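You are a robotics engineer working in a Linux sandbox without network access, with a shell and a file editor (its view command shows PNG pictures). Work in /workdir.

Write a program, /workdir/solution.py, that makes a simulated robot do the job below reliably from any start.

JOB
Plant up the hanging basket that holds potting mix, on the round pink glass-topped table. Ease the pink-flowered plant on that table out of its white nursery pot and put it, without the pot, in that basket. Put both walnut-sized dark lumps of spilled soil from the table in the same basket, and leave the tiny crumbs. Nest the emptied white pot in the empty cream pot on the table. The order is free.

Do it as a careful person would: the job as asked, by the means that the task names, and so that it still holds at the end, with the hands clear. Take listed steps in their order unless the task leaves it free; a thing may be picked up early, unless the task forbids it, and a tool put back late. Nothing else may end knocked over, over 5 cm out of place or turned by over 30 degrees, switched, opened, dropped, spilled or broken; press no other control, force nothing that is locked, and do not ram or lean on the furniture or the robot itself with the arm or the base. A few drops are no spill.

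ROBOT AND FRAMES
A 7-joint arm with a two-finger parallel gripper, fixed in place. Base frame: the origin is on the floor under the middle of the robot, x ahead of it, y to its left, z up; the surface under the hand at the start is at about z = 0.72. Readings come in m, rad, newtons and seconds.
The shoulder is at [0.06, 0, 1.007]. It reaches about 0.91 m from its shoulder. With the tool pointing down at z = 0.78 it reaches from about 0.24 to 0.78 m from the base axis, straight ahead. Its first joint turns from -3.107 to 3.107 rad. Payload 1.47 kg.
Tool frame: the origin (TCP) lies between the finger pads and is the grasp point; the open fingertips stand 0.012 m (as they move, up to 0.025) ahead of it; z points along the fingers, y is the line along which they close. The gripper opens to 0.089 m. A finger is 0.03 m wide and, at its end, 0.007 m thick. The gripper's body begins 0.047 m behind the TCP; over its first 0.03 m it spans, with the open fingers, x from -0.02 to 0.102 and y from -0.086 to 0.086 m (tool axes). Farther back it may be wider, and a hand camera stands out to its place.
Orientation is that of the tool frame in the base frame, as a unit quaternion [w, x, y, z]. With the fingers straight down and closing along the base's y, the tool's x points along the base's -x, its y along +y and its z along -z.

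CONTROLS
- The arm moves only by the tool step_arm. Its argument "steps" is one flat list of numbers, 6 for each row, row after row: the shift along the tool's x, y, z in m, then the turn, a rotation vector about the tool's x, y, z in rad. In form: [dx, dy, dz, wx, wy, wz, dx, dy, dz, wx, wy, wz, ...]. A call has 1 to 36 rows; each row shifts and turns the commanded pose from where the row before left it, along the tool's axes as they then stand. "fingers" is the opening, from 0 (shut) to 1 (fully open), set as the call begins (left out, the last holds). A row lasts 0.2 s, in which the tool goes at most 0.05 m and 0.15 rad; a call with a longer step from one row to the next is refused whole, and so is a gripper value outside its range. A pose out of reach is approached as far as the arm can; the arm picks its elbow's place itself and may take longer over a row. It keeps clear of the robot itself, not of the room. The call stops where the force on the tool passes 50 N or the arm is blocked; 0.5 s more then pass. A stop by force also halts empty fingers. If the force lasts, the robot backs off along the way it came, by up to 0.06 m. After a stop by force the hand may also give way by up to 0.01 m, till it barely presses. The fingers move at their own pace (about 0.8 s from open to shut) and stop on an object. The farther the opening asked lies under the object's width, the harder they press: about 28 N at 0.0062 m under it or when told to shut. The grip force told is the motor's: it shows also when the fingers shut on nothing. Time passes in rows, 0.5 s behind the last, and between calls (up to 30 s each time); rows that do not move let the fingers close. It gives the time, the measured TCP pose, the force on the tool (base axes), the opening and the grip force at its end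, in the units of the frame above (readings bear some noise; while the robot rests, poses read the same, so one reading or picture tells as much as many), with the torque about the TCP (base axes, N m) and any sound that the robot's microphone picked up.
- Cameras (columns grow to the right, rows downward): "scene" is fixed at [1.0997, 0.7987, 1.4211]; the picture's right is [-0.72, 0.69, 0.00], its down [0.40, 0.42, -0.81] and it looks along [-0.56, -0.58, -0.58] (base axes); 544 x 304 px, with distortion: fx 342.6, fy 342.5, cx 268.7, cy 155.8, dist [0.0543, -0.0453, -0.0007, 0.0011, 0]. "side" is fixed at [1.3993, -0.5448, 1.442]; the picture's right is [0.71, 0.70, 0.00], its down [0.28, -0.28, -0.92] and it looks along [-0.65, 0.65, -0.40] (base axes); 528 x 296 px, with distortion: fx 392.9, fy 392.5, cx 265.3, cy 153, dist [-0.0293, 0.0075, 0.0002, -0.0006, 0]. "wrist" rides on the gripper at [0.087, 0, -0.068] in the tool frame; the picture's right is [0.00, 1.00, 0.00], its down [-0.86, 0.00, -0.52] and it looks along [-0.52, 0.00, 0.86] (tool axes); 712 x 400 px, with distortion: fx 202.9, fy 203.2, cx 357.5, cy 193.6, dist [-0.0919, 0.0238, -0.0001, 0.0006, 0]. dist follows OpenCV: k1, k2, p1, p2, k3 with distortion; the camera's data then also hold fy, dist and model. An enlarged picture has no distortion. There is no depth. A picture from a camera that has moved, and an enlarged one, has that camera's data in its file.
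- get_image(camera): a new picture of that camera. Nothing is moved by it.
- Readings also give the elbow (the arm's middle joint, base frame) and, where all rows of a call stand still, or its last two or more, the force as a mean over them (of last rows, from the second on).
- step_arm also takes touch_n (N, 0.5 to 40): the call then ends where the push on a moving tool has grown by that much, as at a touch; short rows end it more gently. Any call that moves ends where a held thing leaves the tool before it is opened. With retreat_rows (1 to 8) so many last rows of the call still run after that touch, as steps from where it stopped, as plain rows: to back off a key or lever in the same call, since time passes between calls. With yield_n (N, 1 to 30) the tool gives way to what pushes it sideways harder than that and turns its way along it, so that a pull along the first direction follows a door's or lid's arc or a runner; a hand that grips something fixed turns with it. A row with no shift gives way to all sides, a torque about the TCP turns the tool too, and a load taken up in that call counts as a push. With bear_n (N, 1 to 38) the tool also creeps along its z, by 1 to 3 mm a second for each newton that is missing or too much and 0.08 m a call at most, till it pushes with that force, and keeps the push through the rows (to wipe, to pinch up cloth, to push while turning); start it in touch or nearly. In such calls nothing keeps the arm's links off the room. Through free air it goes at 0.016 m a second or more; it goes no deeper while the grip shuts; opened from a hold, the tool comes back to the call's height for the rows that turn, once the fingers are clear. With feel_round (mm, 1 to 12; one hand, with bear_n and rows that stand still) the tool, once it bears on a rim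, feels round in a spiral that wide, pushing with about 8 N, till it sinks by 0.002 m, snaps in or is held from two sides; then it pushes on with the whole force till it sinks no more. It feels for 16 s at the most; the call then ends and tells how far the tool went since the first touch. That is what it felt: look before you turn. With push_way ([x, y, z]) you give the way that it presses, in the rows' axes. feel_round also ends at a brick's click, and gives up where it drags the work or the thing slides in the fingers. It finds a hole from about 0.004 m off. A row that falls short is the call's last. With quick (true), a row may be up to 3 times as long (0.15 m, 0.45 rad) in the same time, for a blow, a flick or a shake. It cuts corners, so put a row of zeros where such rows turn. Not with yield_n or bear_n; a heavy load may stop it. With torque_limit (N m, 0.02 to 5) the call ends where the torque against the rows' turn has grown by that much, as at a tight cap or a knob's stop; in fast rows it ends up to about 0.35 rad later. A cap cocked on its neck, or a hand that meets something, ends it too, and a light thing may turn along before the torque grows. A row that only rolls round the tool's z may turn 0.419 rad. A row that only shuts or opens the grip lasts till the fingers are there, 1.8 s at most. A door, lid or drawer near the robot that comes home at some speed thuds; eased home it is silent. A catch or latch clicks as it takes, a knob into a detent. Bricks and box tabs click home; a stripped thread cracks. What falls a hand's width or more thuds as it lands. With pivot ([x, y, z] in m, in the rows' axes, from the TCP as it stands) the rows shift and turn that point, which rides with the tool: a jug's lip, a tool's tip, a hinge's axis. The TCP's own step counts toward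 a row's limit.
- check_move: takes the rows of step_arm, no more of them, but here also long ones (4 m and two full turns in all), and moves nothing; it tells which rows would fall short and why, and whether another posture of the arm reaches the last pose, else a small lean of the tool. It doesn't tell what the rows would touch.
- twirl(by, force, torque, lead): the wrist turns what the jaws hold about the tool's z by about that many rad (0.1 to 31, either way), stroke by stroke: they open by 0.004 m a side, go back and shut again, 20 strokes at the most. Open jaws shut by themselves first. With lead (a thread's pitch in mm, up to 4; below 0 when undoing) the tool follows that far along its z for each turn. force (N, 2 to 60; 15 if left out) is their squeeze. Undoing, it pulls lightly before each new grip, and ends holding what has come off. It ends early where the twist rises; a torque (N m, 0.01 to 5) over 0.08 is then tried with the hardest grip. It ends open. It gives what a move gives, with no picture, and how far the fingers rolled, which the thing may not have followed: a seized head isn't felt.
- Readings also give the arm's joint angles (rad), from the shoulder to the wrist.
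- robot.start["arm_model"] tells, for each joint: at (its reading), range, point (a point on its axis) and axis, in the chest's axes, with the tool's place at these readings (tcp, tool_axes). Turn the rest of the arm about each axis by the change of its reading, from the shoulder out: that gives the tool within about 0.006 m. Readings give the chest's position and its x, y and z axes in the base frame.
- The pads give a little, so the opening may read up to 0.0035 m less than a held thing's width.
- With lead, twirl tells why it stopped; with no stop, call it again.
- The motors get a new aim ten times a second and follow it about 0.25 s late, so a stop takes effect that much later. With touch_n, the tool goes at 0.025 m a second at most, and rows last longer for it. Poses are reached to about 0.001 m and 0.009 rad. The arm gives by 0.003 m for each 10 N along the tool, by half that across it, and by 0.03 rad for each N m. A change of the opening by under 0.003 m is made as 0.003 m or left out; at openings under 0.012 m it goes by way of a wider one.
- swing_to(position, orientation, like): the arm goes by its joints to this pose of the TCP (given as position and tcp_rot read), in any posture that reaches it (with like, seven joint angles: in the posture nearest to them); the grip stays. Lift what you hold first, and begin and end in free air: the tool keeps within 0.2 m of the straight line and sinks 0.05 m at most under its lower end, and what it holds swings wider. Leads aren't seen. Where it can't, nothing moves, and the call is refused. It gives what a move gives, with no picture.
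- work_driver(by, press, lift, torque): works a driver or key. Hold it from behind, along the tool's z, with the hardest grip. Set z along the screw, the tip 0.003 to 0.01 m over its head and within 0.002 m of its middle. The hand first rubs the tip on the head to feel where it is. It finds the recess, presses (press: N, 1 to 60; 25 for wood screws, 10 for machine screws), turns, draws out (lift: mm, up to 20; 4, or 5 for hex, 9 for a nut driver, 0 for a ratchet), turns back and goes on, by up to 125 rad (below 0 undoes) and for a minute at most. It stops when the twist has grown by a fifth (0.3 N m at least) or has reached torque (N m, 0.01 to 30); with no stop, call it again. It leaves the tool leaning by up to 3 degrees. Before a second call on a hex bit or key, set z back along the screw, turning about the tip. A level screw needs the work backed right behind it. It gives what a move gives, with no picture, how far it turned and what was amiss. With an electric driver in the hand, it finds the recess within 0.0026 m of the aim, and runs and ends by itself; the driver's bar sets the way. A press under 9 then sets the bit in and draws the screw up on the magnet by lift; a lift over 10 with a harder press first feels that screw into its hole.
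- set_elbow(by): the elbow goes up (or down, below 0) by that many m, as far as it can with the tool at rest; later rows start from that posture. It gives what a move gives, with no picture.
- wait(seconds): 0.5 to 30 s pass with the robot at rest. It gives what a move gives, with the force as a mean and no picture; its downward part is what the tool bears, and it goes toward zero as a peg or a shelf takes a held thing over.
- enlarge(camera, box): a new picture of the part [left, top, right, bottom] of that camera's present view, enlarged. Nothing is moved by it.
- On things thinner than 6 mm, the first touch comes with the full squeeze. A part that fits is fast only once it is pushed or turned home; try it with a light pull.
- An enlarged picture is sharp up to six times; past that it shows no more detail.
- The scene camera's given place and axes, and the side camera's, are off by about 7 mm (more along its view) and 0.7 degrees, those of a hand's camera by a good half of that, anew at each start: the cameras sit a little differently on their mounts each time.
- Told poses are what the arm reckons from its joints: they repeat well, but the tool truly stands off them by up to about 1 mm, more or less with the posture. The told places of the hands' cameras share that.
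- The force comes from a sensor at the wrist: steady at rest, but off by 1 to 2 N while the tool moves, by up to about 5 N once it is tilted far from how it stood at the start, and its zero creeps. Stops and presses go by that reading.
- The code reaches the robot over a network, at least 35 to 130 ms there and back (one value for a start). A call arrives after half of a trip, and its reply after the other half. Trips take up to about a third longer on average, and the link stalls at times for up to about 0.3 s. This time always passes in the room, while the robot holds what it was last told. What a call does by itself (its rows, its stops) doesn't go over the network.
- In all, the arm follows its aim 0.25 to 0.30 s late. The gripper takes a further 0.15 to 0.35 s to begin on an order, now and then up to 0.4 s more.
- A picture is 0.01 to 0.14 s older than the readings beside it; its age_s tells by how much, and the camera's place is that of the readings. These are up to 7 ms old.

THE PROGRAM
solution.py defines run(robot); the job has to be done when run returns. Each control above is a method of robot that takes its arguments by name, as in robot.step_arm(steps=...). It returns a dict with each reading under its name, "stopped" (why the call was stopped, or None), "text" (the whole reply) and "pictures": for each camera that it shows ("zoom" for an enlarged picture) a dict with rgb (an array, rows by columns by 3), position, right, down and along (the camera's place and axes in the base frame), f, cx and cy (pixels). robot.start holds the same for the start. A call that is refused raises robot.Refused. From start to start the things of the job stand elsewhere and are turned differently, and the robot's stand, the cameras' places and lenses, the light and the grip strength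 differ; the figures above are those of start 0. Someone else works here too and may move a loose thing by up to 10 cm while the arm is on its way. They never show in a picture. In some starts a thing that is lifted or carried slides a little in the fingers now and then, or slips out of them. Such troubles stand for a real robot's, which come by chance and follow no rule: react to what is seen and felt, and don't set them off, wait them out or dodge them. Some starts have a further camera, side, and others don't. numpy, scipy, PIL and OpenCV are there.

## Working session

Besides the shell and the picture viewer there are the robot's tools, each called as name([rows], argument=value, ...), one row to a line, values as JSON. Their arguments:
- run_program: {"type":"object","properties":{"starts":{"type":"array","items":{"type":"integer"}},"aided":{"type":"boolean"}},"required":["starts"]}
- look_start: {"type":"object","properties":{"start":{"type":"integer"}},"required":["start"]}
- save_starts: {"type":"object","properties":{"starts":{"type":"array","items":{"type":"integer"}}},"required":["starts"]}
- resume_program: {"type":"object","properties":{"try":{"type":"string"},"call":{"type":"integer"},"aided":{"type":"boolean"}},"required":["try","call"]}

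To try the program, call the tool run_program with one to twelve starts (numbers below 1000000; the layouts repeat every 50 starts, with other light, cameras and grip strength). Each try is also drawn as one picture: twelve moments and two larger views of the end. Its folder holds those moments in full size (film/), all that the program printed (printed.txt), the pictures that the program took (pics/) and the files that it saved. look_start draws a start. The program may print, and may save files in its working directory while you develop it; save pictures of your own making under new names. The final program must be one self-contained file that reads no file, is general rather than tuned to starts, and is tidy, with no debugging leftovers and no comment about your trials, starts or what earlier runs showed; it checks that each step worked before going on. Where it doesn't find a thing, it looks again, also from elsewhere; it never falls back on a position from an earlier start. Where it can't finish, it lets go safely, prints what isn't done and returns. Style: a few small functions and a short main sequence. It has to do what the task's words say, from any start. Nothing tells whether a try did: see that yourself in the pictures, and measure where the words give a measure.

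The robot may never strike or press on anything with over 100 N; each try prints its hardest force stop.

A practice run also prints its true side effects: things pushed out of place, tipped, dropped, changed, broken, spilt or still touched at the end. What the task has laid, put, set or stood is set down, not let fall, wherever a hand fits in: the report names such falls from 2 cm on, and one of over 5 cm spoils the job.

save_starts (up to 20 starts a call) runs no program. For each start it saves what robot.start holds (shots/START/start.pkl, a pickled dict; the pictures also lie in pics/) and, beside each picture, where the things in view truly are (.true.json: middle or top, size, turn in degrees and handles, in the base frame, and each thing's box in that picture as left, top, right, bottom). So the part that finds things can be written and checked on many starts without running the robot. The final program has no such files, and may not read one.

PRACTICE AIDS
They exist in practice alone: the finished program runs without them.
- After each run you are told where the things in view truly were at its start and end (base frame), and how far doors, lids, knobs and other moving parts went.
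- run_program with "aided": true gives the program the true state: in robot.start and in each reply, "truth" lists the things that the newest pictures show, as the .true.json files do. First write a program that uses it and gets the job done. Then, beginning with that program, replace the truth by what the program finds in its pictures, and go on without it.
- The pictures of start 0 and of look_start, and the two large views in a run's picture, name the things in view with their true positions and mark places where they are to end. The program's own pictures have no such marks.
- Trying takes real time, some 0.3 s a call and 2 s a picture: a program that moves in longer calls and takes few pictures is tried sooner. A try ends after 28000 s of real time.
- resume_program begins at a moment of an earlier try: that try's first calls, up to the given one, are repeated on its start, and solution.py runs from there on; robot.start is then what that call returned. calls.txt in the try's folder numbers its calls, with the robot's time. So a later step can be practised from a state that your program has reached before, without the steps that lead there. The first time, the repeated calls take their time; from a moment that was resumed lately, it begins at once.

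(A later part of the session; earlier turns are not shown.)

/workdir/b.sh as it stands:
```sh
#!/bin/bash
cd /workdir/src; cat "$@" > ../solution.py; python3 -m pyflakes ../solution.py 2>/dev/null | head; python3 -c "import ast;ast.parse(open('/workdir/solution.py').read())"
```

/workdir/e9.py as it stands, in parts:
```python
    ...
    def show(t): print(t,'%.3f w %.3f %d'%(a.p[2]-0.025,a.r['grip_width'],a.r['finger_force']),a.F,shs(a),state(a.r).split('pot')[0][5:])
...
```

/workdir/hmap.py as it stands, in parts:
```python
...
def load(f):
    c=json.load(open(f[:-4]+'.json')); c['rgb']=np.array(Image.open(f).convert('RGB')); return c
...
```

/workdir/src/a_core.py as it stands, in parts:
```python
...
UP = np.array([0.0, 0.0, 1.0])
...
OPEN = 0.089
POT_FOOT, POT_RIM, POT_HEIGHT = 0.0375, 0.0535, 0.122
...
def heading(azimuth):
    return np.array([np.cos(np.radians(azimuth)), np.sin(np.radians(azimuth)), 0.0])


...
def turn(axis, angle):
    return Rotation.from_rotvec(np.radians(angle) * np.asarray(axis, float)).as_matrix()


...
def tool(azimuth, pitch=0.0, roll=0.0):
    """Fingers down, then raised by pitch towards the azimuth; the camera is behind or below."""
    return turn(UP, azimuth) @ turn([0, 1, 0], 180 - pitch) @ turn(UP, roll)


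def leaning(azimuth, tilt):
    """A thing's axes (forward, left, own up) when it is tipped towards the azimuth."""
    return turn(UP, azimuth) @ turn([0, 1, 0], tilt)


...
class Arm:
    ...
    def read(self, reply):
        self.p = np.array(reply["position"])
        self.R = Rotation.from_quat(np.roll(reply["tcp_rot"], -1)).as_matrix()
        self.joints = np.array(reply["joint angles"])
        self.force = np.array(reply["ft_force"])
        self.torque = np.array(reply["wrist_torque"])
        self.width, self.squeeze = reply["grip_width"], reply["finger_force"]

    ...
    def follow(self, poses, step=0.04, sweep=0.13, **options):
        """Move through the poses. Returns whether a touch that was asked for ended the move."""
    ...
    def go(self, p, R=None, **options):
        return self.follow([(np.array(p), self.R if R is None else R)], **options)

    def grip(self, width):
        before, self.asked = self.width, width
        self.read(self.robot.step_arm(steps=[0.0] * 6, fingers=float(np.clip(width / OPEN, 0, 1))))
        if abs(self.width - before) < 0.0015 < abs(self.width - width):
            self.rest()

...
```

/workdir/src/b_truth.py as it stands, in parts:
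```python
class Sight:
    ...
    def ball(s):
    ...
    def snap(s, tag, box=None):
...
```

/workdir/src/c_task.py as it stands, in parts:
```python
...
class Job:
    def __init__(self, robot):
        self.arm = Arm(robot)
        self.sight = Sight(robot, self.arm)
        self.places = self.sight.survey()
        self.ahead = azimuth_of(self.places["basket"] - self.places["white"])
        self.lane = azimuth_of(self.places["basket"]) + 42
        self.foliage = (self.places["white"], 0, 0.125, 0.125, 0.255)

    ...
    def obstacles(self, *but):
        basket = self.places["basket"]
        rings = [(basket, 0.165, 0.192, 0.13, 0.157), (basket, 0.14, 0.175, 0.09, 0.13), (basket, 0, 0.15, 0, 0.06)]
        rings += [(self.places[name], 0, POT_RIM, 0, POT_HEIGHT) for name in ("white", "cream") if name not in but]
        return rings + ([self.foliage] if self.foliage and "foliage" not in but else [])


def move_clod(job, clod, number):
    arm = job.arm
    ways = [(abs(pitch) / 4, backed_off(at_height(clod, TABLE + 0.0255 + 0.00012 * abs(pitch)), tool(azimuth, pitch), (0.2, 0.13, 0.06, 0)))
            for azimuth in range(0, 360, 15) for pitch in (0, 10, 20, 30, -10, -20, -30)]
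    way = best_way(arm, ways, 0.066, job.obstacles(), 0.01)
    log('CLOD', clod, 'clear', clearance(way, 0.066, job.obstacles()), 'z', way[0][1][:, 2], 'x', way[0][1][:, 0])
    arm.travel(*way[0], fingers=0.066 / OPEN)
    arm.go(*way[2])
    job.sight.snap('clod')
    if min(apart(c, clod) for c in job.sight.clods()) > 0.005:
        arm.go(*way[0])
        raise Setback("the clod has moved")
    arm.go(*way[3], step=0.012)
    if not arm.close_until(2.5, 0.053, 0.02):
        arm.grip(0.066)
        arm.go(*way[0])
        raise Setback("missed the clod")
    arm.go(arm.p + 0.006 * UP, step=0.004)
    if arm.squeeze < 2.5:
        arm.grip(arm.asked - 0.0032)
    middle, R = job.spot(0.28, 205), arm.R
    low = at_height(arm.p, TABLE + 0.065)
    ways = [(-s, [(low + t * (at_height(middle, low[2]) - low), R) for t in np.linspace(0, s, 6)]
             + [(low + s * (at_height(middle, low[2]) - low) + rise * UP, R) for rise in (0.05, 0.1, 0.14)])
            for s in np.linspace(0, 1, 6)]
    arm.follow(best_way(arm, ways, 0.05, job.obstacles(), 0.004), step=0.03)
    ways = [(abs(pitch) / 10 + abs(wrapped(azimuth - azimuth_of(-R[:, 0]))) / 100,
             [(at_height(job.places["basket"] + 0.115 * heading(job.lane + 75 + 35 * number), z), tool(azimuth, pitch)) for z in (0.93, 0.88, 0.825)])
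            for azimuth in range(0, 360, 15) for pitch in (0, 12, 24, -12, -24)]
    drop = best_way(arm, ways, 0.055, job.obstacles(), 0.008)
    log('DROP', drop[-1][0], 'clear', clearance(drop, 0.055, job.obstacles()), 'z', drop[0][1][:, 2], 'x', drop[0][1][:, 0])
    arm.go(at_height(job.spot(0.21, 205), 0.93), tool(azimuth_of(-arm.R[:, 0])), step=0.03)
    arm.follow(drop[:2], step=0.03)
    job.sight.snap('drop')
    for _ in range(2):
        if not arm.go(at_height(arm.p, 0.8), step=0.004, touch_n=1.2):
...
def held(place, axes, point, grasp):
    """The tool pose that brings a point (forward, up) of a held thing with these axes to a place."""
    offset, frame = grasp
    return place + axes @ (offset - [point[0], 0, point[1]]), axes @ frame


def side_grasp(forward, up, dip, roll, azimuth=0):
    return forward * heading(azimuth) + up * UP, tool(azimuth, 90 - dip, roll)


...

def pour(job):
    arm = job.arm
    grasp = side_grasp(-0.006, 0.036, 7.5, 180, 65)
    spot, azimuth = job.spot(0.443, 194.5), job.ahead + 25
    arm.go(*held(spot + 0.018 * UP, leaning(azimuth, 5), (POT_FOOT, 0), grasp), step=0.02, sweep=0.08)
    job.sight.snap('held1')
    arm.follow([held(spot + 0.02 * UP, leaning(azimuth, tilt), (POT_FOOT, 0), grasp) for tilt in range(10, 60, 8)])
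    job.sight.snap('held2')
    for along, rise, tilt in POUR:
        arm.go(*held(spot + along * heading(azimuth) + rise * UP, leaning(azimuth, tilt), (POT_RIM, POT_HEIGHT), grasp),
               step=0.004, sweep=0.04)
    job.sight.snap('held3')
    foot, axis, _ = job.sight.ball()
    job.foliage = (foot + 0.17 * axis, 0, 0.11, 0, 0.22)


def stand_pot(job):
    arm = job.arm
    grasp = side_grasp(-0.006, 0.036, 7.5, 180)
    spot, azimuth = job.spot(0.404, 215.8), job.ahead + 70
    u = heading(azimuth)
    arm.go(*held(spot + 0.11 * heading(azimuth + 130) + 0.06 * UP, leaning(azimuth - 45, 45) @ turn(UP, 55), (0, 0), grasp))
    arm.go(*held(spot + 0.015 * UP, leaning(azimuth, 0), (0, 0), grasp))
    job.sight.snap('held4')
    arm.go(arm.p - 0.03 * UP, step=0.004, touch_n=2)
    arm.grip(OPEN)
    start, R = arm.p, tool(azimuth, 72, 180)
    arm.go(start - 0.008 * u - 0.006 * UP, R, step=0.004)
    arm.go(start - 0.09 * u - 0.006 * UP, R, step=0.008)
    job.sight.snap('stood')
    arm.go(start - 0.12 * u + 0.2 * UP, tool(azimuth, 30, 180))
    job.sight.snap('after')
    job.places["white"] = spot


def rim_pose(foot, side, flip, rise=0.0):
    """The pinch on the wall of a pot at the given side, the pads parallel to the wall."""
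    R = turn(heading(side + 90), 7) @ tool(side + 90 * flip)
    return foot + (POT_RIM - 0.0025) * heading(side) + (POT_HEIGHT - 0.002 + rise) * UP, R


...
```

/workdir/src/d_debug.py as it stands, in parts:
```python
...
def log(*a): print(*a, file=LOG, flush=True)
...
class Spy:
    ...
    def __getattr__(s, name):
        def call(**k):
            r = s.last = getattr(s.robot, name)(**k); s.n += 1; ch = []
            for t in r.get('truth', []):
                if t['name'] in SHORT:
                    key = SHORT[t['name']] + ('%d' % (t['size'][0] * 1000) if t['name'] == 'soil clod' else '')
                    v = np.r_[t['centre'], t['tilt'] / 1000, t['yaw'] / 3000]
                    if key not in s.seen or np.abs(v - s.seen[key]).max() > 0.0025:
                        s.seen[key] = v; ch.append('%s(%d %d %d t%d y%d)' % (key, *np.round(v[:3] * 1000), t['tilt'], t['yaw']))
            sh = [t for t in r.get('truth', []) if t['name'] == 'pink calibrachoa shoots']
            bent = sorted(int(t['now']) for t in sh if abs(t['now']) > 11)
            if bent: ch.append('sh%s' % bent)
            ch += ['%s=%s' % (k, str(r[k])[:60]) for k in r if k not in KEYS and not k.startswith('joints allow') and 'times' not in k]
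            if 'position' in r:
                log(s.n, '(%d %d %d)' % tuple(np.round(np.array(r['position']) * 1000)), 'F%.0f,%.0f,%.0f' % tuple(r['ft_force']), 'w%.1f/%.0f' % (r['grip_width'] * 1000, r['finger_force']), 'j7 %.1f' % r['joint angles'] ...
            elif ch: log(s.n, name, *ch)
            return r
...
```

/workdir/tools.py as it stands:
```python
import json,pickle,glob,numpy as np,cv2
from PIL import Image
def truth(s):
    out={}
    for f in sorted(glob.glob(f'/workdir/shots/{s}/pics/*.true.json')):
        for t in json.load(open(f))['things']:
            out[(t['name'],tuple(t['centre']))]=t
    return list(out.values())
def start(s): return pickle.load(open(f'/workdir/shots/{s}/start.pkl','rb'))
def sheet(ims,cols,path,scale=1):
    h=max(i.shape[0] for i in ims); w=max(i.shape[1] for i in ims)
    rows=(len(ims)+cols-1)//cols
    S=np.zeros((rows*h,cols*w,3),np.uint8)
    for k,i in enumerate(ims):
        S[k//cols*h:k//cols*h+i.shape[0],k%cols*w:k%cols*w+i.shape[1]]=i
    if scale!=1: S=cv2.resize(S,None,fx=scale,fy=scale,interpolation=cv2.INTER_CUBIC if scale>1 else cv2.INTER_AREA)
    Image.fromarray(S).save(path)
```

run_program(starts=[5,6], aided=true)

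```text
start 5: the program ran to its end; ended at 183 s after 134 calls; force stops 0; side effects: pink main pot tipped; pink main shoots1 is still touched; pink main shoots4 is still touched; pink main does not stay where it was left; pink main pot does not stay where it was left; picture: runs/071_start5/film.png
truly, at the start (base frame, m): pink calibrachoa plant middle [0.378, 0.193, 0.776], turned -45.0 degrees; planted hanging basket middle [0.643, 0.415, 0.798], turned -35.0 degrees; soil clod middle [0.578, 0.005, 0.736], turned 116.0 degrees; soil clod middle [0.532, 0.086, 0.732], turned 43.0 degrees; pink calibrachoa nursery pot middle [0.378, 0.193, 0.781], turned -165.0 degrees; spare nursery pot middle [0.672, 0.092, 0.781], turned -45.0 degrees; pink calibrachoa shoots middle [0.383, 0.132, 0.896], turned to 0.1 degrees (shut 0.0, open -50.0); pink calibrachoa shoots middle [0.438, 0.189, 0.904], turned to 0.1 degrees (shut 0.0, open -50.0); pink calibrachoa shoots middle [0.307, 0.202, 0.874], turned to 0.2 degrees (shut 0.0, open -50.0); pink calibrachoa shoots middle [0.376, 0.256, 0.901], turned to 0.2 degrees (shut 0.0, open -50.0); plant label middle [0.382, 0.409, 0.89], turned 51.0 degrees; plant food jar lid middle [0.36, 0.428, 0.88], turned -39.0 degrees
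truly, at the end (base frame, m): pink calibrachoa plant middle [0.553, 0.147, 0.777], turned -31.0 degrees; planted hanging basket middle [0.643, 0.415, 0.798], turned -35.0 degrees; soil clod middle [0.57, 0.444, 0.804], turned -104.0 degrees; soil clod middle [0.561, 0.412, 0.812], turned 110.0 degrees; pink calibrachoa nursery pot middle [0.554, 0.143, 0.781], turned -175.0 degrees; spare nursery pot middle [0.681, 0.124, 0.781], turned -44.0 degrees; pink calibrachoa shoots middle [0.551, 0.011, 0.783], turned to -5.9 degrees (shut 0.0, open -50.0); pink calibrachoa shoots middle [0.613, 0.026, 0.822], turned to -0.1 degrees (shut 0.0, open -50.0); pink calibrachoa shoots middle [0.563, 0.065, 0.89], turned to 2.1 degrees (shut 0.0, open -50.0); pink calibrachoa shoots middle [0.483, 0.07, 0.837], turned to 3.3 degrees (shut 0.0, open -50.0)
truly, parts that move: pink calibrachoa shoots turns from 0 (shut) to -50 (open) degrees: 0.1 at the start, 0.1 to 0.1 on the way, 0.1 at the end; pink calibrachoa shoots turns from 0 (shut) to -50 (open) degrees: 0.1 at the start, 0.1 to 0.1 on the way, 0.1 at the end; pink calibrachoa shoots turns from 0 (shut) to -50 (open) degrees: 0.2 at the start, 0.2 to 0.2 on the way, 0.2 at the end; pink calibrachoa shoots turns from 0 (shut) to -50 (open) degrees: 0.2 at the start, 0.2 to 0.2 on the way, 0.2 at the end; pink calibrachoa shoots turns from 0 (shut) to -50 (open) degrees: -9.5 at the start, -9.5 to -9.5 on the way, -9.5 at the end; pink calibrachoa shoots turns from 0 (shut) to -50 (open) degrees: 0.2 at the start, 0.2 to 0.2 on the way, 0.2 at the end; pink calibrachoa shoots turns from 0 (shut) to -50 (open) degrees: 0.1 at the start, 0.1 to 0.1 on the way, 0.1 at the end; pink calibrachoa shoots turns from 0 (shut) to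 -50 (open) degrees: 0.2 at the start, 0.2 to 0.2 on the way, 0.2 at the end
EXC RuntimeError('pot lies')

start 6: the program ran to its end; ended at 158 s after 115 calls; force stops 0; side effects: pink main pot tipped; picture: runs/071_start6/film.png
truly, at the start (base frame, m): pink calibrachoa plant middle [0.413, 0.229, 0.776], turned -45.0 degrees; planted hanging basket middle [0.679, 0.45, 0.798], turned -35.0 degrees; soil clod middle [0.515, 0.168, 0.736], turned 152.0 degrees; soil clod middle [0.604, 0.168, 0.732], turned 55.0 degrees; pink calibrachoa nursery pot middle [0.413, 0.229, 0.781], turned -165.0 degrees; spare nursery pot middle [0.707, 0.128, 0.781], turned -45.0 degrees; pink calibrachoa shoots middle [0.419, 0.167, 0.896], turned to 0.1 degrees (shut 0.0, open -50.0); pink calibrachoa shoots middle [0.473, 0.225, 0.904], turned to 0.1 degrees (shut 0.0, open -50.0); pink calibrachoa shoots middle [0.343, 0.237, 0.874], turned to 0.2 degrees (shut 0.0, open -50.0); pink calibrachoa shoots middle [0.411, 0.292, 0.901], turned to 0.2 degrees (shut 0.0, open -50.0)
truly, at the end (base frame, m): pink calibrachoa plant middle [0.563, 0.111, 0.773], turned 16.0 degrees; planted hanging basket middle [0.679, 0.45, 0.798], turned -35.0 degrees; soil clod middle [0.589, 0.451, 0.817], turned -125.0 degrees; soil clod middle [0.617, 0.476, 0.797], turned 42.0 degrees; pink calibrachoa nursery pot middle [0.561, 0.114, 0.777], turned -154.0 degrees; spare nursery pot middle [0.724, 0.141, 0.781], turned -44.0 degrees; pink calibrachoa shoots middle [0.47, 0.164, 0.829], turned to -0.2 degrees (shut 0.0, open -50.0); pink calibrachoa shoots middle [0.556, 0.214, 0.86], turned to -1.7 degrees (shut 0.0, open -50.0); pink calibrachoa shoots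 middle [0.563, 0.251, 0.793], turned to -1.5 degrees (shut 0.0, open -50.0); pink calibrachoa shoots middle [0.491, 0.234, 0.785], turned to -16.3 degrees (shut 0.0, open -50.0)
truly, parts that move: pink calibrachoa shoots turns from 0 (shut) to -50 (open) degrees: 0.1 at the start, 0.1 to 0.1 on the way, 0.1 at the end; pink calibrachoa shoots turns from 0 (shut) to -50 (open) degrees: 0.1 at the start, 0.1 to 0.1 on the way, 0.1 at the end; pink calibrachoa shoots turns from 0 (shut) to -50 (open) degrees: 0.2 at the start, 0.2 to 0.2 on the way, 0.2 at the end; pink calibrachoa shoots turns from 0 (shut) to -50 (open) degrees: 0.2 at the start, 0.2 to 0.2 on the way, 0.2 at the end; pink calibrachoa shoots turns from 0 (shut) to -50 (open) degrees: -9.2 at the start, -9.2 to -9.2 on the way, -9.2 at the end; pink calibrachoa shoots turns from 0 (shut) to -50 (open) degrees: 0.2 at the start, 0.2 to 0.2 on the way, 0.2 at the end; pink calibrachoa shoots turns from 0 (shut) to -50 (open) degrees: 0.1 at the start, 0.1 to 0.1 on the way, 0.1 at the end; pink calibrachoa shoots turns from 0 (shut) to -50 (open) degrees: 0.2 at the start, 0.2 to 0.2 on the way, 0.2 at the end
EXC Setback('the arm fell short')
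```

```bash
cd /workdir; for s in 5 6; do grep -v "^[0-9]* get_image sh\[[-0-9, ]*\]$" runs/071_start$s/log.txt | sed -n '/PHASE pot/,/PHASE nest/p' | sed 's/mean force=.*//; s/stopped in row.*//' | cut -c1-140 | head -32; done;  sed -n '/^CLOD/,/PHASE pot/p' runs/071_start6/log.txt | sed 's/mean force=.*//; s/stopped in row.*//'| cut -c1-110 | head -24
```

```text
PHASE pot
84 (498 46 1048) F1,1,-0 w0.0/23 j7 -2.1 
85 (474 79 788) F0,2,1 w0.0/22 j7 -1.9 
89 (427 136 758) F0,2,1 w0.0/22 j7 -2.8 
90 (427 135 758) F0,2,1 w88.8/0 j7 -2.8  
91 (397 169 758) F0,2,1 w88.8/0 j7 -2.8 
92 (371 201 756) F1,0,1 w88.8/0 j7 -2.9  pl(366 206 780 t6 y-41) pot(367 205 784 t4 y-161)
93 (371 201 757) F0,1,3 w86.4/20 j7 -2.9  
96 (370 202 776) F-0,2,-3 w86.4/21 j7 -2.8  pl(364 208 799 t5 y-41) pot(365 207 803 t4 y-162)
PHASE pour
97 (376 19 777) F0,2,-3 w86.4/21 j7 -2.9  pl(372 25 800 t4 y-41) pot(373 24 804 t4 y-162)
100 (393 60 793) F0,1,-3 w88.0/27 j7 -2.0  pl(397 82 801 t57 y-33) pot(399 83 805 t57 y-178)
103 (400 72 802) F0,1,-3 w88.0/28 j7 -1.6  pl(405 95 801 t79 y-28) pot(408 98 805 t79 y165)
104 (401 77 834) F0,1,-3 w88.0/28 j7 -1.4  pl(406 99 828 t93 y-24) pot(409 103 830 t93 y152)
105 (399 70 846) F0,1,-3 w82.8/12 j7 -1.3  pl(407 104 836 t99 y-22) pot(405 96 839 t99 y147)
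106 (388 48 844) F1,1,-2 w83.2/13 j7 -1.4  pl(398 89 831 t100 y-21) pot(394 73 837 t99 y147) sh[-12]
107 (376 23 832) F0,1,-1 w83.2/12 j7 -1.4  pl(392 79 818 t95 y-24) pot(381 49 825 t98 y148) sh[-15]
108 (370 6 808) F0,1,1 w83.2/14 j7 -1.5  pl(389 62 803 t86 y-28) pot(376 33 804 t92 y151) sh[-14]
109 (362 -8 790) F-0,1,-0 w83.2/14 j7 -1.6  pl(385 50 787 t82 y-33) pot(369 19 786 t89 y151) sh[-22, -21]
110 (346 -43 792) F1,2,0 w83.2/13 j7 -1.6  pl(371 16 787 t84 y-34) pot(353 -16 787 t91 y149) sh[-26, -26]
111 (340 -58 805) F0,2,-3 w82.8/12 j7 -1.7  pl(368 6 802 t84 y-34) pot(347 -30 803 t85 y155) sh[-11]
BALL [0.368 0.006 0.802] [0.54 0.83 0.09] branch 36
PHASE stand
115 (503 -52 808) F0,1,-3 w82.8/12 j7 -2.1  pl(500 -28 819 t60 y-20) pot(501 -25 823 t60 y-165)
116 (546 17 771) F-0,2,-2 w82.8/13 j7 -2.6  pl(539 30 793 t28 y-60) pot(539 29 799 t28 y-175)
119 (545 18 764) F-0,2,-2 w85.6/18 j7 -2.6 in row 4: the force on the tool chan pl(539 30 787 t28 y-60) pot(539 29 792 t28 y-175) 
120 (545 18 764) F-1,2,2 w88.8/0 j7 -2.6  
121 (548 10 758) F1,1,2 w88.8/0 j7 -2.6  pl(544 18 783 t13 y-59) pot(545 17 788 t13 y-175)
122 (576 -67 758) F-1,1,1 w88.8/0 j7 -2.5  pl(550 8 778 t2 y-62) pot(552 7 783 t2 y-179)
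125 (586 -95 964) F0,1,0 w88.8/0 j7 -2.4  pl(551 4 778 t2 y-67) pot(552 6 783 t2 y179)
PHASE nest
PHASE pot
77 (536 82 1047) F-0,0,-0 w0.0/17 j7 -2.1 
78 (510 114 789) F-0,0,0 w0.0/17 j7 -2.0 
82 (461 171 757) F0,0,0 w0.0/17 j7 -2.9 
83 (461 170 758) F-0,0,-0 w88.7/0 j7 -2.9  
84 (433 206 758) F0,-0,-0 w88.7/0 j7 -2.9 
85 (405 239 757) F0,-0,-0 w88.7/0 j7 -2.9  pl(401 245 779 t5 y-43) pot(402 243 784 t4 y-164)
86 (406 238 757) F0,0,-0 w86.7/18 j7 -2.9  cl41(615 476 798 t164 y44) 
89 (405 238 777) F-0,0,-4 w86.0/17 j7 -2.9  pl(400 246 798 t6 y-43) pot(400 245 803 t6 y-164)
PHASE pour
90 (410 56 777) F0,0,-4 w86.0/17 j7 -3.1  pl(406 64 798 t5 y-42) cl49(589 452 819 t40 y-129) pot(406 63 803 t5 y-163)
93 (429 96 793) F-0,0,-4 w84.5/13 j7 -2.2  pl(431 119 801 t58 y-32) pot(433 122 804 t58 y-178)
96 (434 107 802) F-0,-0,-3 w84.5/14 j7 -1.8  pl(436 131 802 t80 y-25) pot(439 135 804 t80 y166)
97 (437 113 834) F-0,0,-3 w84.5/13 j7 -1.6  pl(438 136 828 t93 y-21) pot(441 140 829 t93 y155)
98 (434 107 847) F0,-0,-3 w84.5/13 j7 -1.6  pl(435 131 838 t100 y-19) pot(438 134 839 t100 y149)
99 (423 84 844) F-0,-0,-2 w84.5/14 j7 -1.6  pl(431 123 831 t100 y-20) pot(427 110 836 t100 y149) sh[-13]
100 (411 58 831) F0,-0,-2 w84.5/14 j7 -1.7  pl(426 113 818 t95 y-24) pot(415 85 824 t99 y150) sh[-15]
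101 (403 42 809) F-0,-0,-1 w84.5/14 j7 -1.8  pl(424 97 803 t87 y-29) pot(410 69 804 t92 y149) sh[-12, -11]
102 (396 28 790) F0,0,-0 w85.3/13 j7 -1.9  pl(420 83 787 t83 y-33) pot(403 55 786 t89 y150) sh[-23, -19]
103 (380 -6 791) F0,0,-0 w85.3/13 j7 -1.9  pl(405 52 786 t84 y-33) pot(387 20 786 t91 y147) sh[-30, -21]
104 (374 -21 806) F-0,0,-2 w84.5/13 j7 -2.0  pl(402 44 802 t84 y-30) pot(380 6 804 t84 y155)
BALL [0.402 0.044 0.803] [0.5  0.86 0.1 ] branch 23
PHASE stand
108 (537 -18 808) F-0,1,-4 w84.0/13 j7 -2.2  pl(534 8 817 t63 y-1) pot(535 11 821 t63 y-166)
109 (580 53 771) F-0,0,-4 w85.3/15 j7 -2.6  pl(575 68 792 t31 y-27) pot(574 67 798 t31 y-175)
112 (580 54 766) F0,0,-4 w84.5/12 j7 -2.6 in row 4: the force on the tool chan pl(574 69 787 t31 y-27) pot(573 69 792 t30 y-175) 
113 (580 53 766) F0,0,0 w88.7/0 j7 -2.6  pl(564 112 772 t70 y17) pot(562 115 776 t71 y-153) sh[-16] 
114 (582 46 759) F-0,1,0 w88.7/0 j7 -2.7  sh[-16]
115 (604 -13 760) F0,0,0 w88.7/0 j7 -2.4  sh[-16] out of reach, approached as far as the arm can=row 9 (row 9: joint 1 at its end (1 is at t
     ~~~~~~~~~~~~~~~~~~~~~~~~~~~~^^^^^^^^^^^^
  File "solution.py", line 532, in main
    stand_pot(job)
CLOD [0.604 0.168 0.732] clear 0.0011958378775597453 z [ 0. -0. -1.] x [-0.5    0.866 -0.   ]
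16 (604 168 946) F0,0,0 w66.0/0 j7 -2.0 
17 (604 167 806) F0,-0,0 w66.0/0 j7 -2.1 
21 (604 170 745) F0,0,0 w66.0/0 j7 -2.2 
22 (604 170 745) F-0,0,0 w52.7/0 j7 -2.2  
23 (604 170 745) F-0,0,0 w50.0/0 j7 -2.2  
24 (604 170 745) F-0,-0,0 w46.7/0 j7 -2.2  
25 (604 170 745) F0,-0,0 w42.8/0 j7 -2.2  
26 (604 170 745) F-0,-0,0 w40.0/0 j7 -2.2  
27 (604 170 745) F-0,0,0 w38.5/2 j7 -2.2  
28 (604 170 745) F-0,-0,0 w37.5/7 j7 -2.2  
29 (604 170 745) F-0,-0,0 w37.5/6 j7 -2.2  
30 (604 170 751) F-0,-0,-0 w37.5/6 j7 -2.2  cl41(605 169 738 t0 y57)
31 (603 169 926) F0,-0,-0 w37.5/6 j7 -2.1  cl41(604 169 913 t0 y57)
DROP [0.579 0.507 0.825] clear -0.015853690305940013 z [ 0.     0.208 -0.978] x [0.    0.978 0.208]
32 (589 261 930) F0,-0,0 w37.5/6 j7 -1.9  cl41(590 260 917 t1 y57)
33 (578 506 880) F0,-0,0 w37.5/6 j7 -1.1  cl41(579 508 867 t12 y26)
36 (579 506 854) F0,-0,0 w37.5/6 j7 -1.1 in row 8: the force on the tool chan cl41(579 509 842 t12 y27) 
37 (579 506 855) F0,-0,0 w37.5/7 j7 -1.1  
38 (579 506 847) F1,-0,1 w37.5/6 j7 -1.1 in row 4: the force on the tool chan cl41(579 508 834 t12 y27) 
39 (579 507 847) F1,-1,1 w37.5/6 j7 -1.1  
40 (579 506 848) F1,-0,1 w47.5/0 j7 -1.1  cl41(589 498 826 t47 y59) 
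41 (579 506 929) F0,-0,0 w47.5/0 j7 -1.1  cl41(615 476 802 t137 y46)
CLOD [0.515 0.168 0.736] clear -0.006151646213081716 z [-0.433  0.25  -0.866] x [ 0.75  -0.433 -0.5  ]
```

```bash
cd /workdir; for s in 5 6; do grep -n " cr(" -B2 runs/071_start$s/log.txt | sed 's/mean force=.*//' | cut -c1-130 | tail -8; done; python3 - <<'E'
import pickle,glob,numpy as np
from tools import *
np.set_printoptions(precision=2,suppress=True)
fs=sorted(glob.glob('runs/071_start6/snap*.pkl')); D=[pickle.load(open(f,'rb')) for f in fs]
for d in D[8:]: print(d['tag'],d['force'],d['torque'])
sel=[d for d in D if d['tag'] in ('tour0','tour1','zoom','tour2','potted','held0','held3')]+[D[4]]
sheet([cv2.resize(d['pic']['rgb'],(712,400),interpolation=cv2.INTER_AREA) for d in sel],2,'v/p.png')
print([d['pic']['rgb'].shape for d in sel])
E
```

```text
1-START 5 0.085 3 ['scene', 'wrist', 'side']
2:1 get_image pl(378 193 776 t0 y-45) bk(643 415 798 t0 y-35) cl49(578 5 736 t0 y116) cl41(532 86 732 t0 y43) pot(378 193 781 t0 y
--
97-RIM -104.99999999999999 -1.0 0.026351878861531834
98-130 (539 -44 982) F0,0,0 w30.8/0 j7 0.0 
99:131 (539 -44 868) F0,-0,0 w30.4/0 j7 -0.0  pl(553 146 777 t64 y-31) pot(554 143 781 t64 y-175) cr(681 124 781 t0 y-44)
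1-START 6 0.1 6 ['scene', 'wrist', 'side']
2:1 get_image pl(413 229 776 t0 y-45) bk(679 450 798 t0 y-35) cl49(515 168 736 t0 y152) cl41(604 168 732 t0 y55) pot(413 229 781 t
--
29-CLOD [0.515 0.168 0.736] clear -0.006151646213081716 z [-0.433  0.25  -0.866] x [ 0.75  -0.433 -0.5  ]
30-43 (602 118 922) F0,-1,0 w65.5/0 j7 0.3  cl41(614 476 799 t161 y45)
31:44 (540 153 800) F0,0,0 w65.5/0 j7 0.2  cl49(566 191 736 t0 y153) cr(724 141 781 t0 y-44)
drop [0.  0.2 0.1] [-0.04 -0.02  0.  ]
potted [-0.1  0.3  0. ] [0.   0.01 0.01]
held0 [ 0.   0.2 -0.1] [0.09 0.07 0.03]
held1 [ 0.   0.3 -3.8] [-0.02 -0.02  0.04]
held2 [-0.3  0.1 -3.8] [-0.11  0.01  0.  ]
held3 [-0.3  0.1 -2.5] [-0.09  0.03  0.05]
held4 [-0.2  0.1 -3.7] [-0.07 -0.05  0.  ]
[(400, 712, 3), (400, 712, 3), (398, 712, 3), (400, 712, 3), (400, 712, 3), (400, 712, 3), (400, 712, 3), (400, 712, 3)]
```

View /workdir/v/p.png

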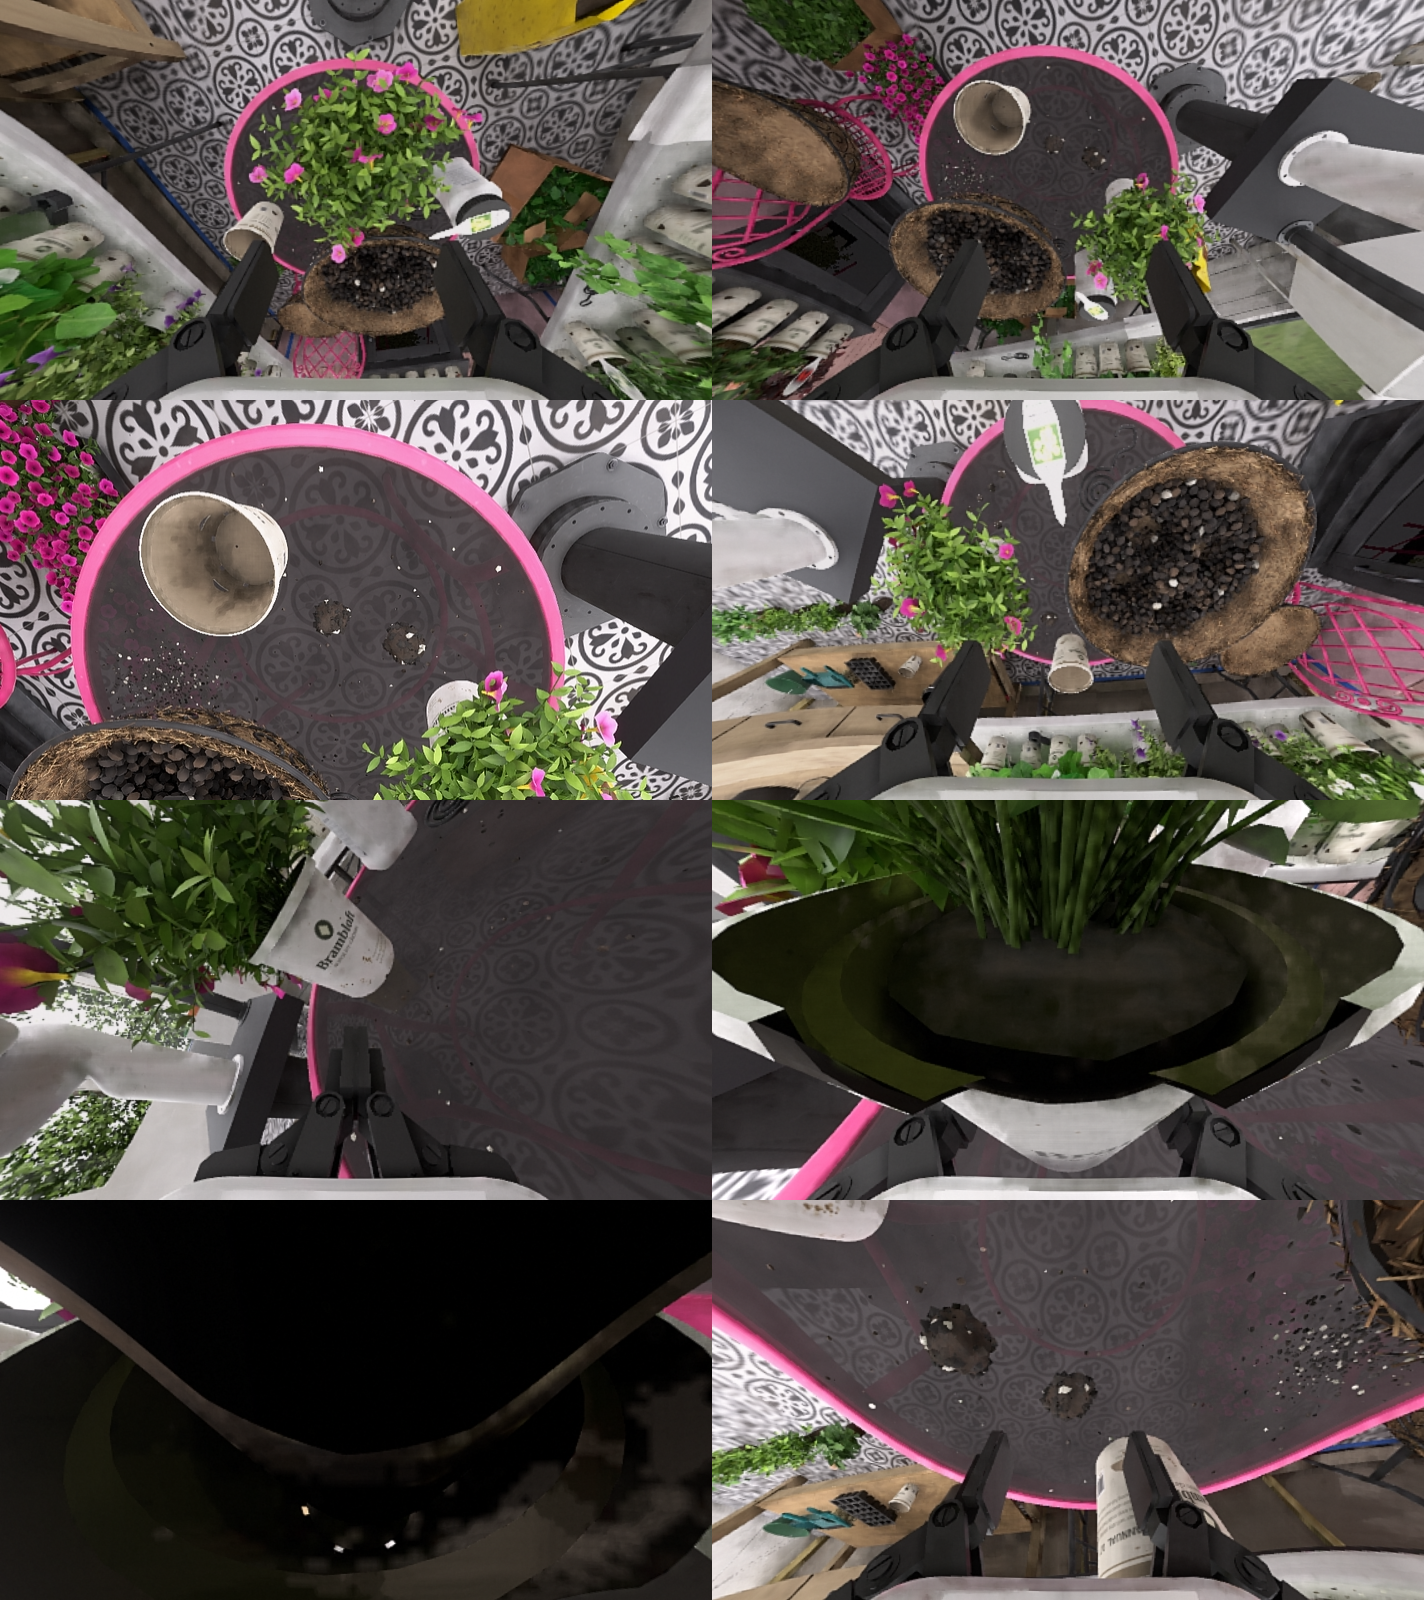

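```bash
cd /workdir
python3 - <<'E'
s=open('src/c_task.py').read()
s=s.replace('''        self.foliage = (self.places["white"], 0, 0.125, 0.125, 0.255)''','''        self.foliage = [(self.places["white"], 0, *ring) for ring in ((0.085, 0.122, 0.25), (0.105, 0.135, 0.215), (0.125, 0.145, 0.18))]''')
s=s.replace('''        rings += [(self.places[name], 0, POT_RIM, 0, POT_HEIGHT) for name in ("white", "cream") if name not in but]
        return rings + ([self.foliage] if self.foliage and "foliage" not in but else [])''','''        rings += [(self.places[name], 0, *ring) for name in ("white", "cream") if name not in but
                  for ring in ((0.046, 0, 0.07), (POT_RIM, 0.07, POT_HEIGHT))]
        return rings + self.foliage''')
s=s.replace("job.foliage = (foot + 0.17 * axis, 0, 0.11, 0, 0.22)","job.foliage = [(foot + 0.17 * axis, 0, 0.11, 0, 0.22)]")
s=s.replace("tool(azimuth, pitch), (0.2, 0.13, 0.06, 0)))\n            for azimuth in range(0, 360, 15) for pitch in (0, 10, 20, 30, -10, -20, -30)]","tool(azimuth, pitch), (0.2, 0.15, 0.12, 0.09, 0.06, 0.03, 0)))\n            for azimuth in range(0, 360, 10) for pitch in range(-32, 33, 8)]")
s=s.replace("""    arm.go(*way[2])
    job.sight.snap('clod')""","""    arm.go(*way[4])
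    job.sight.snap('clod')""").replace("    arm.go(*way[3], step=0.012)\n    if not arm.close","    arm.go(*way[-1], step=0.012)\n    if not arm.close")
s=s.replace("0.115 * heading(job.lane + 75 + 35 * number)","0.098 * heading(job.lane + 78 + 36 * number)")
old=s[s.index('def pour(job)'):s.index('def rim_pose')]
new='''def pour(job):
    arm = job.arm
    grasp = side_grasp(-0.006, 0.036, 7.5, 180, HAND)
    spot, azimuth = job.spot(0.443, 194.5), job.ahead + 25
    u = heading(azimuth)

    def mouth(along, rise, tilt):
        return held(spot + along * u + rise * UP, leaning(azimuth, tilt), (POT_RIM, POT_HEIGHT), grasp)

    def tipped(s):
        axes = leaning(azimuth + (65 - HAND) * (1 - s), 5 + 53 * s)
        return held(spot + 0.02 * UP, axes, (POT_FOOT, 0), grasp)

    arm.go(*tipped(0), step=0.02, sweep=0.08)
    job.sight.snap('held1')
    arm.follow([tipped(s) for s in np.linspace(0, 1, 9)[1:]])
    job.sight.snap('held2')
    for along, rise, tilt in POUR:
        arm.go(*mouth(along, rise, tilt), step=0.004, sweep=0.04)
    job.sight.snap('held3')
    foot, axis, _ = job.sight.ball()
    job.foliage = [(foot + 0.17 * axis, 0, 0.11, 0, 0.22)]


def stand_pot(job):
    arm = job.arm
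    grasp = side_grasp(-0.008, 0.04, 8, 180)
    spot, azimuth = job.spot(0.404, 215.8), job.ahead + 60
    u = heading(azimuth)
    arm.go(*held(spot + 0.15 * heading(azimuth + 135) + 0.07 * UP, leaning(azimuth - 25, 55) @ turn(UP, HAND * 0.7), (0, 0), grasp))
    arm.follow([held(spot - 0.03 * u + 0.03 * UP, leaning(azimuth, 4), (0, 0), grasp),
                held(spot + 0.02 * UP, leaning(azimuth, 4), (0, 0), grasp)])
    job.sight.snap('held4')
    arm.go(arm.p - 0.035 * UP, step=0.004, touch_n=2)
    arm.grip(OPEN)
    start, R = arm.p, tool(azimuth, 72, 180)
    arm.go(start - 0.008 * u - 0.008 * UP, R, step=0.004)
    arm.go(start - 0.09 * u - 0.008 * UP, R, step=0.008)
    job.sight.snap('stood')
    arm.go(start - 0.12 * u + 0.2 * UP, tool(azimuth, 30, 180))
    job.sight.snap('after')
    job.places["white"] = spot


'''
s=s.replace(old,new); open('src/c_task.py','w').write(s)
s=open('src/d_debug.py').read()
s=s.replace("'j7 %.1f' % r['joint angles'][6]","'j %.1f %.1f %.1f' % tuple(np.array(r['joint angles'])[[0, 2, 6]])").replace("and 'times' not in k]","and 'times' not in k and k != 'mean force' and not k.startswith('stopped')]")
open('src/d_debug.py','w').write(s)
E
cat > src/e_params.py <<'E'
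def params(n):
    n = n or 0
    return dict(DIP=13, GH=0.064, OFF=(0.1, 0.085)[n % 2], TH=(3, 6)[n // 2 % 2], PRESS=5, HAND=35,
                POUR=((0.116, 0.04, 80), (0.11, 0.05, 95), (0.095, 0.052, 106), (0.07, 0.05, 106), (0.04, 0.042, 106), (0.03, 0.024, 103), (0.018, 0.009, 100), (-0.025, 0.007, 99), (-0.04, 0.03, 97)),
                EXIT=((0.045, 0.002, 0), (0.075, 0.012, 6), (0.11, 0.03, 15), (0.145, 0.06, 25), (0.16, 0.2, 35)))
E
cat > show.sh <<'E'
#!/bin/bash
# show.sh RUN from to [maxlines]
grep -v "^[0-9]* get_image sh\[[-0-9, ]*\]$" /workdir/runs/$1/log.txt | sed -n "/$2/,/$3/p" | sed 's/ in row [0-9]*: the force on the tool cha.\?/ TOUCH/; s/ y-\?[0-9]*)/)/g' | cut -c1-${5:-140} | head -${4:-40}
E
chmod +x show.sh; ./b.sh a_core.py b_truth.py c_task.py d_debug.py e_params.py
```

```text
(no output)
```

run_program(starts=[5,6,7], aided=true)

```text
start 5: the program ran to its end; ended at 250 s after 182 calls; force stops 0; side effects: soil clod broken; picture: runs/072_start5/film.png
truly, at the start (base frame, m): pink calibrachoa plant middle [0.378, 0.193, 0.776], turned -45.0 degrees; planted hanging basket middle [0.643, 0.415, 0.798], turned -35.0 degrees; soil clod middle [0.578, 0.005, 0.736], turned 116.0 degrees; soil clod middle [0.532, 0.086, 0.732], turned 43.0 degrees; pink calibrachoa nursery pot middle [0.378, 0.193, 0.781], turned -165.0 degrees; spare nursery pot middle [0.672, 0.092, 0.781], turned -45.0 degrees; pink calibrachoa shoots middle [0.383, 0.132, 0.896], turned to 0.1 degrees (shut 0.0, open -50.0); pink calibrachoa shoots middle [0.438, 0.189, 0.904], turned to 0.1 degrees (shut 0.0, open -50.0); pink calibrachoa shoots middle [0.307, 0.202, 0.874], turned to 0.2 degrees (shut 0.0, open -50.0); pink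 calibrachoa shoots middle [0.376, 0.256, 0.901], turned to 0.2 degrees (shut 0.0, open -50.0); plant label middle [0.382, 0.409, 0.89], turned 51.0 degrees; plant food jar lid middle [0.36, 0.428, 0.88], turned -39.0 degrees
truly, at the end (base frame, m): pink calibrachoa plant middle [0.691, 0.467, 0.841], turned -58.0 degrees; planted hanging basket middle [0.643, 0.413, 0.798], turned -35.0 degrees; soil clod middle [0.569, 0.436, 0.799], turned -135.0 degrees; soil clod middle [0.563, 0.405, 0.808], turned 19.0 degrees; pink calibrachoa nursery pot middle [0.67, 0.091, 0.818], turned 175.0 degrees; spare nursery pot middle [0.67, 0.091, 0.781], turned -42.0 degrees; pink calibrachoa shoots middle [0.67, 0.438, 0.957], turned to -0.1 degrees (shut 0.0, open -50.0); pink calibrachoa shoots middle [0.726, 0.359, 0.913], turned to 0.4 degrees (shut 0.0, open -50.0); pink calibrachoa shoots middle [0.756, 0.47, 0.965], turned to 0.3 degrees (shut 0.0, open -50.0); pink calibrachoa shoots middle [0.784, 0.401, 0.928], turned to -10.0 degrees (shut 0.0, open -50.0); plant label middle [0.382, 0.409, 0.89], turned 51.0 degrees; plant food jar lid middle [0.36, 0.428, 0.88], turned -39.0 degrees; basket hanger cord middle [0.462, 0.427, 0.723]; plant food jar middle [0.36, 0.428, 0.803], turned -39.0 degrees; basket hanger hook middle [0.445, 0.509, 0.723], turned 15.0 degrees
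truly, parts that move: pink calibrachoa shoots turns from 0 (shut) to -50 (open) degrees: 0.1 at the start, 0.1 to 0.1 on the way, 0.1 at the end; pink calibrachoa shoots turns from 0 (shut) to -50 (open) degrees: 0.1 at the start, 0.1 to 0.1 on the way, 0.1 at the end; pink calibrachoa shoots turns from 0 (shut) to -50 (open) degrees: 0.2 at the start, 0.2 to 0.2 on the way, 0.2 at the end; pink calibrachoa shoots turns from 0 (shut) to -50 (open) degrees: 0.2 at the start, 0.2 to 0.2 on the way, 0.2 at the end; pink calibrachoa shoots turns from 0 (shut) to -50 (open) degrees: -9.1 at the start, -9.1 to -9.1 on the way, -9.1 at the end; pink calibrachoa shoots turns from 0 (shut) to -50 (open) degrees: 0.2 at the start, 0.2 to 0.2 on the way, 0.2 at the end; pink calibrachoa shoots turns from 0 (shut) to -50 (open) degrees: 0.1 at the start, 0.1 to 0.1 on the way, 0.1 at the end; pink calibrachoa shoots turns from 0 (shut) to -50 (open) degrees: 0.2 at the start, 0.2 to 0.2 on the way, 0.2 at the end

start 6: the program ran to its end; ended at 249 s after 187 calls; force stops 0; side effects: none; picture: runs/072_start6/film.png
truly, at the start (base frame, m): pink calibrachoa plant middle [0.413, 0.229, 0.776], turned -45.0 degrees; planted hanging basket middle [0.679, 0.45, 0.798], turned -35.0 degrees; soil clod middle [0.515, 0.168, 0.736], turned 152.0 degrees; soil clod middle [0.604, 0.168, 0.732], turned 55.0 degrees; pink calibrachoa nursery pot middle [0.413, 0.229, 0.781], turned -165.0 degrees; spare nursery pot middle [0.707, 0.128, 0.781], turned -45.0 degrees; pink calibrachoa shoots middle [0.419, 0.167, 0.896], turned to 0.1 degrees (shut 0.0, open -50.0); pink calibrachoa shoots middle [0.473, 0.225, 0.904], turned to 0.1 degrees (shut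 0.0, open -50.0); pink calibrachoa shoots middle [0.343, 0.237, 0.874], turned to 0.2 degrees (shut 0.0, open -50.0); pink calibrachoa shoots middle [0.411, 0.292, 0.901], turned to 0.2 degrees (shut 0.0, open -50.0)
truly, at the end (base frame, m): pink calibrachoa plant middle [0.718, 0.487, 0.839], turned -58.0 degrees; planted hanging basket middle [0.679, 0.45, 0.798], turned -35.0 degrees; soil clod middle [0.608, 0.456, 0.807], turned 177.0 degrees; soil clod middle [0.599, 0.478, 0.799], turned -55.0 degrees; pink calibrachoa nursery pot middle [0.706, 0.129, 0.818], turned 169.0 degrees; spare nursery pot middle [0.706, 0.129, 0.781], turned -45.0 degrees; pink calibrachoa shoots middle [0.664, 0.445, 0.938], turned to 1.0 degrees (shut 0.0, open -50.0); pink calibrachoa shoots middle [0.751, 0.45, 0.97], turned to -0.8 degrees (shut 0.0, open -50.0); pink calibrachoa shoots middle [0.714, 0.364, 0.891], turned to -0.5 degrees (shut 0.0, open -50.0); pink calibrachoa shoots middle [0.782, 0.388, 0.917], turned to -2.5 degrees (shut 0.0, open -50.0); plant label middle [0.417, 0.444, 0.89], turned 51.0 degrees; plant food jar lid middle [0.395, 0.464, 0.88], turned -39.0 degrees; basket hanger cord middle [0.498, 0.462, 0.723]; plant food jar middle [0.395, 0.464, 0.803], turned -39.0 degrees
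truly, parts that move: pink calibrachoa shoots turns from 0 (shut) to -50 (open) degrees: 0.1 at the start, -10.7 to 0.2 on the way, -10.7 at the end; pink calibrachoa shoots turns from 0 (shut) to -50 (open) degrees: 0.1 at the start, -0.4 to 0.2 on the way, -0.2 at the end; pink calibrachoa shoots turns from 0 (shut) to -50 (open) degrees: 0.2 at the start, 0.2 to 0.2 on the way, 0.2 at the end; pink calibrachoa shoots turns from 0 (shut) to -50 (open) degrees: 0.2 at the start, 0.2 to 0.2 on the way, 0.2 at the end; pink calibrachoa shoots turns from 0 (shut) to -50 (open) degrees: 0.2 at the start, 0.2 to 0.2 on the way, 0.2 at the end; pink calibrachoa shoots turns from 0 (shut) to -50 (open) degrees: 0.3 at the start, 0.3 to 0.3 on the way, 0.3 at the end; pink calibrachoa shoots turns from 0 (shut) to -50 (open) degrees: -9.9 at the start, -9.9 to -9.9 on the way, -9.9 at the end; pink calibrachoa shoots turns from 0 (shut) to -50 (open) degrees: -0.1 at the start, -0.1 to -0.1 on the way, -0.1 at the end

start 7: the program ran to its end; ended at 289 s after 206 calls; force stops 0; side effects: none; picture: runs/072_start7/film.png
truly, at the start (base frame, m): pink calibrachoa plant middle [0.342, 0.228, 0.776], turned -45.0 degrees; planted hanging basket middle [0.608, 0.45, 0.798], turned -35.0 degrees; soil clod middle [0.506, 0.179, 0.736], turned 127.0 degrees; soil clod middle [0.451, 0.091, 0.732], turned -70.0 degrees; pink calibrachoa nursery pot middle [0.342, 0.229, 0.781], turned -165.0 degrees; spare nursery pot middle [0.636, 0.128, 0.781], turned -45.0 degrees; pink calibrachoa shoots middle [0.348, 0.167, 0.896], turned to 0.1 degrees (shut 0.0, open -50.0); pink calibrachoa shoots middle [0.403, 0.225, 0.904], turned to 0.1 degrees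 (shut 0.0, open -50.0); pink calibrachoa shoots middle [0.272, 0.237, 0.874], turned to 0.2 degrees (shut 0.0, open -50.0); pink calibrachoa shoots middle [0.341, 0.292, 0.901], turned to 0.2 degrees (shut 0.0, open -50.0)
truly, at the end (base frame, m): pink calibrachoa plant middle [0.656, 0.515, 0.84], turned -63.0 degrees; planted hanging basket middle [0.607, 0.452, 0.798], turned -37.0 degrees; soil clod middle [0.531, 0.485, 0.802], turned 88.0 degrees; soil clod middle [0.531, 0.453, 0.808], turned 10.0 degrees; pink calibrachoa nursery pot middle [0.636, 0.126, 0.816], turned 172.0 degrees; spare nursery pot middle [0.636, 0.126, 0.781], turned -43.0 degrees; pink calibrachoa shoots middle [0.715, 0.465, 0.949], turned to -0.5 degrees (shut 0.0, open -50.0); pink calibrachoa shoots middle [0.654, 0.55, 0.955], turned to -0.1 degrees (shut 0.0, open -50.0); pink calibrachoa shoots middle [0.765, 0.511, 0.933], turned to -12.7 degrees (shut 0.0, open -50.0); pink calibrachoa shoots middle [0.734, 0.588, 0.93], turned to 1.5 degrees (shut 0.0, open -50.0); plant label middle [0.346, 0.444, 0.89], turned 51.0 degrees; plant food jar lid middle [0.324, 0.464, 0.88], turned -39.0 degrees; basket hanger cord middle [0.427, 0.462, 0.723]; plant food jar middle [0.324, 0.464, 0.803], turned -39.0 degrees
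truly, parts that move: pink calibrachoa shoots turns from 0 (shut) to -50 (open) degrees: 0.1 at the start, 0.1 to 0.1 on the way, 0.1 at the end; pink calibrachoa shoots turns from 0 (shut) to -50 (open) degrees: 0.1 at the start, 0.1 to 0.1 on the way, 0.1 at the end; pink calibrachoa shoots turns from 0 (shut) to -50 (open) degrees: 0.2 at the start, 0.2 to 0.2 on the way, 0.2 at the end; pink calibrachoa shoots turns from 0 (shut) to -50 (open) degrees: 0.2 at the start, 0.2 to 0.2 on the way, 0.2 at the end; pink calibrachoa shoots turns from 0 (shut) to -50 (open) degrees: 2.4 at the start, 2.4 to 2.6 on the way, 2.6 at the end; pink calibrachoa shoots turns from 0 (shut) to -50 (open) degrees: 0.3 at the start, 0.3 to 0.3 on the way, 0.3 at the end; pink calibrachoa shoots turns from 0 (shut) to -50 (open) degrees: 0.2 at the start, 0.2 to 0.2 on the way, 0.2 at the end; pink calibrachoa shoots turns from 0 (shut) to -50 (open) degrees: 0.4 at the start, 0.4 to 0.4 on the way, 0.4 at the end
```

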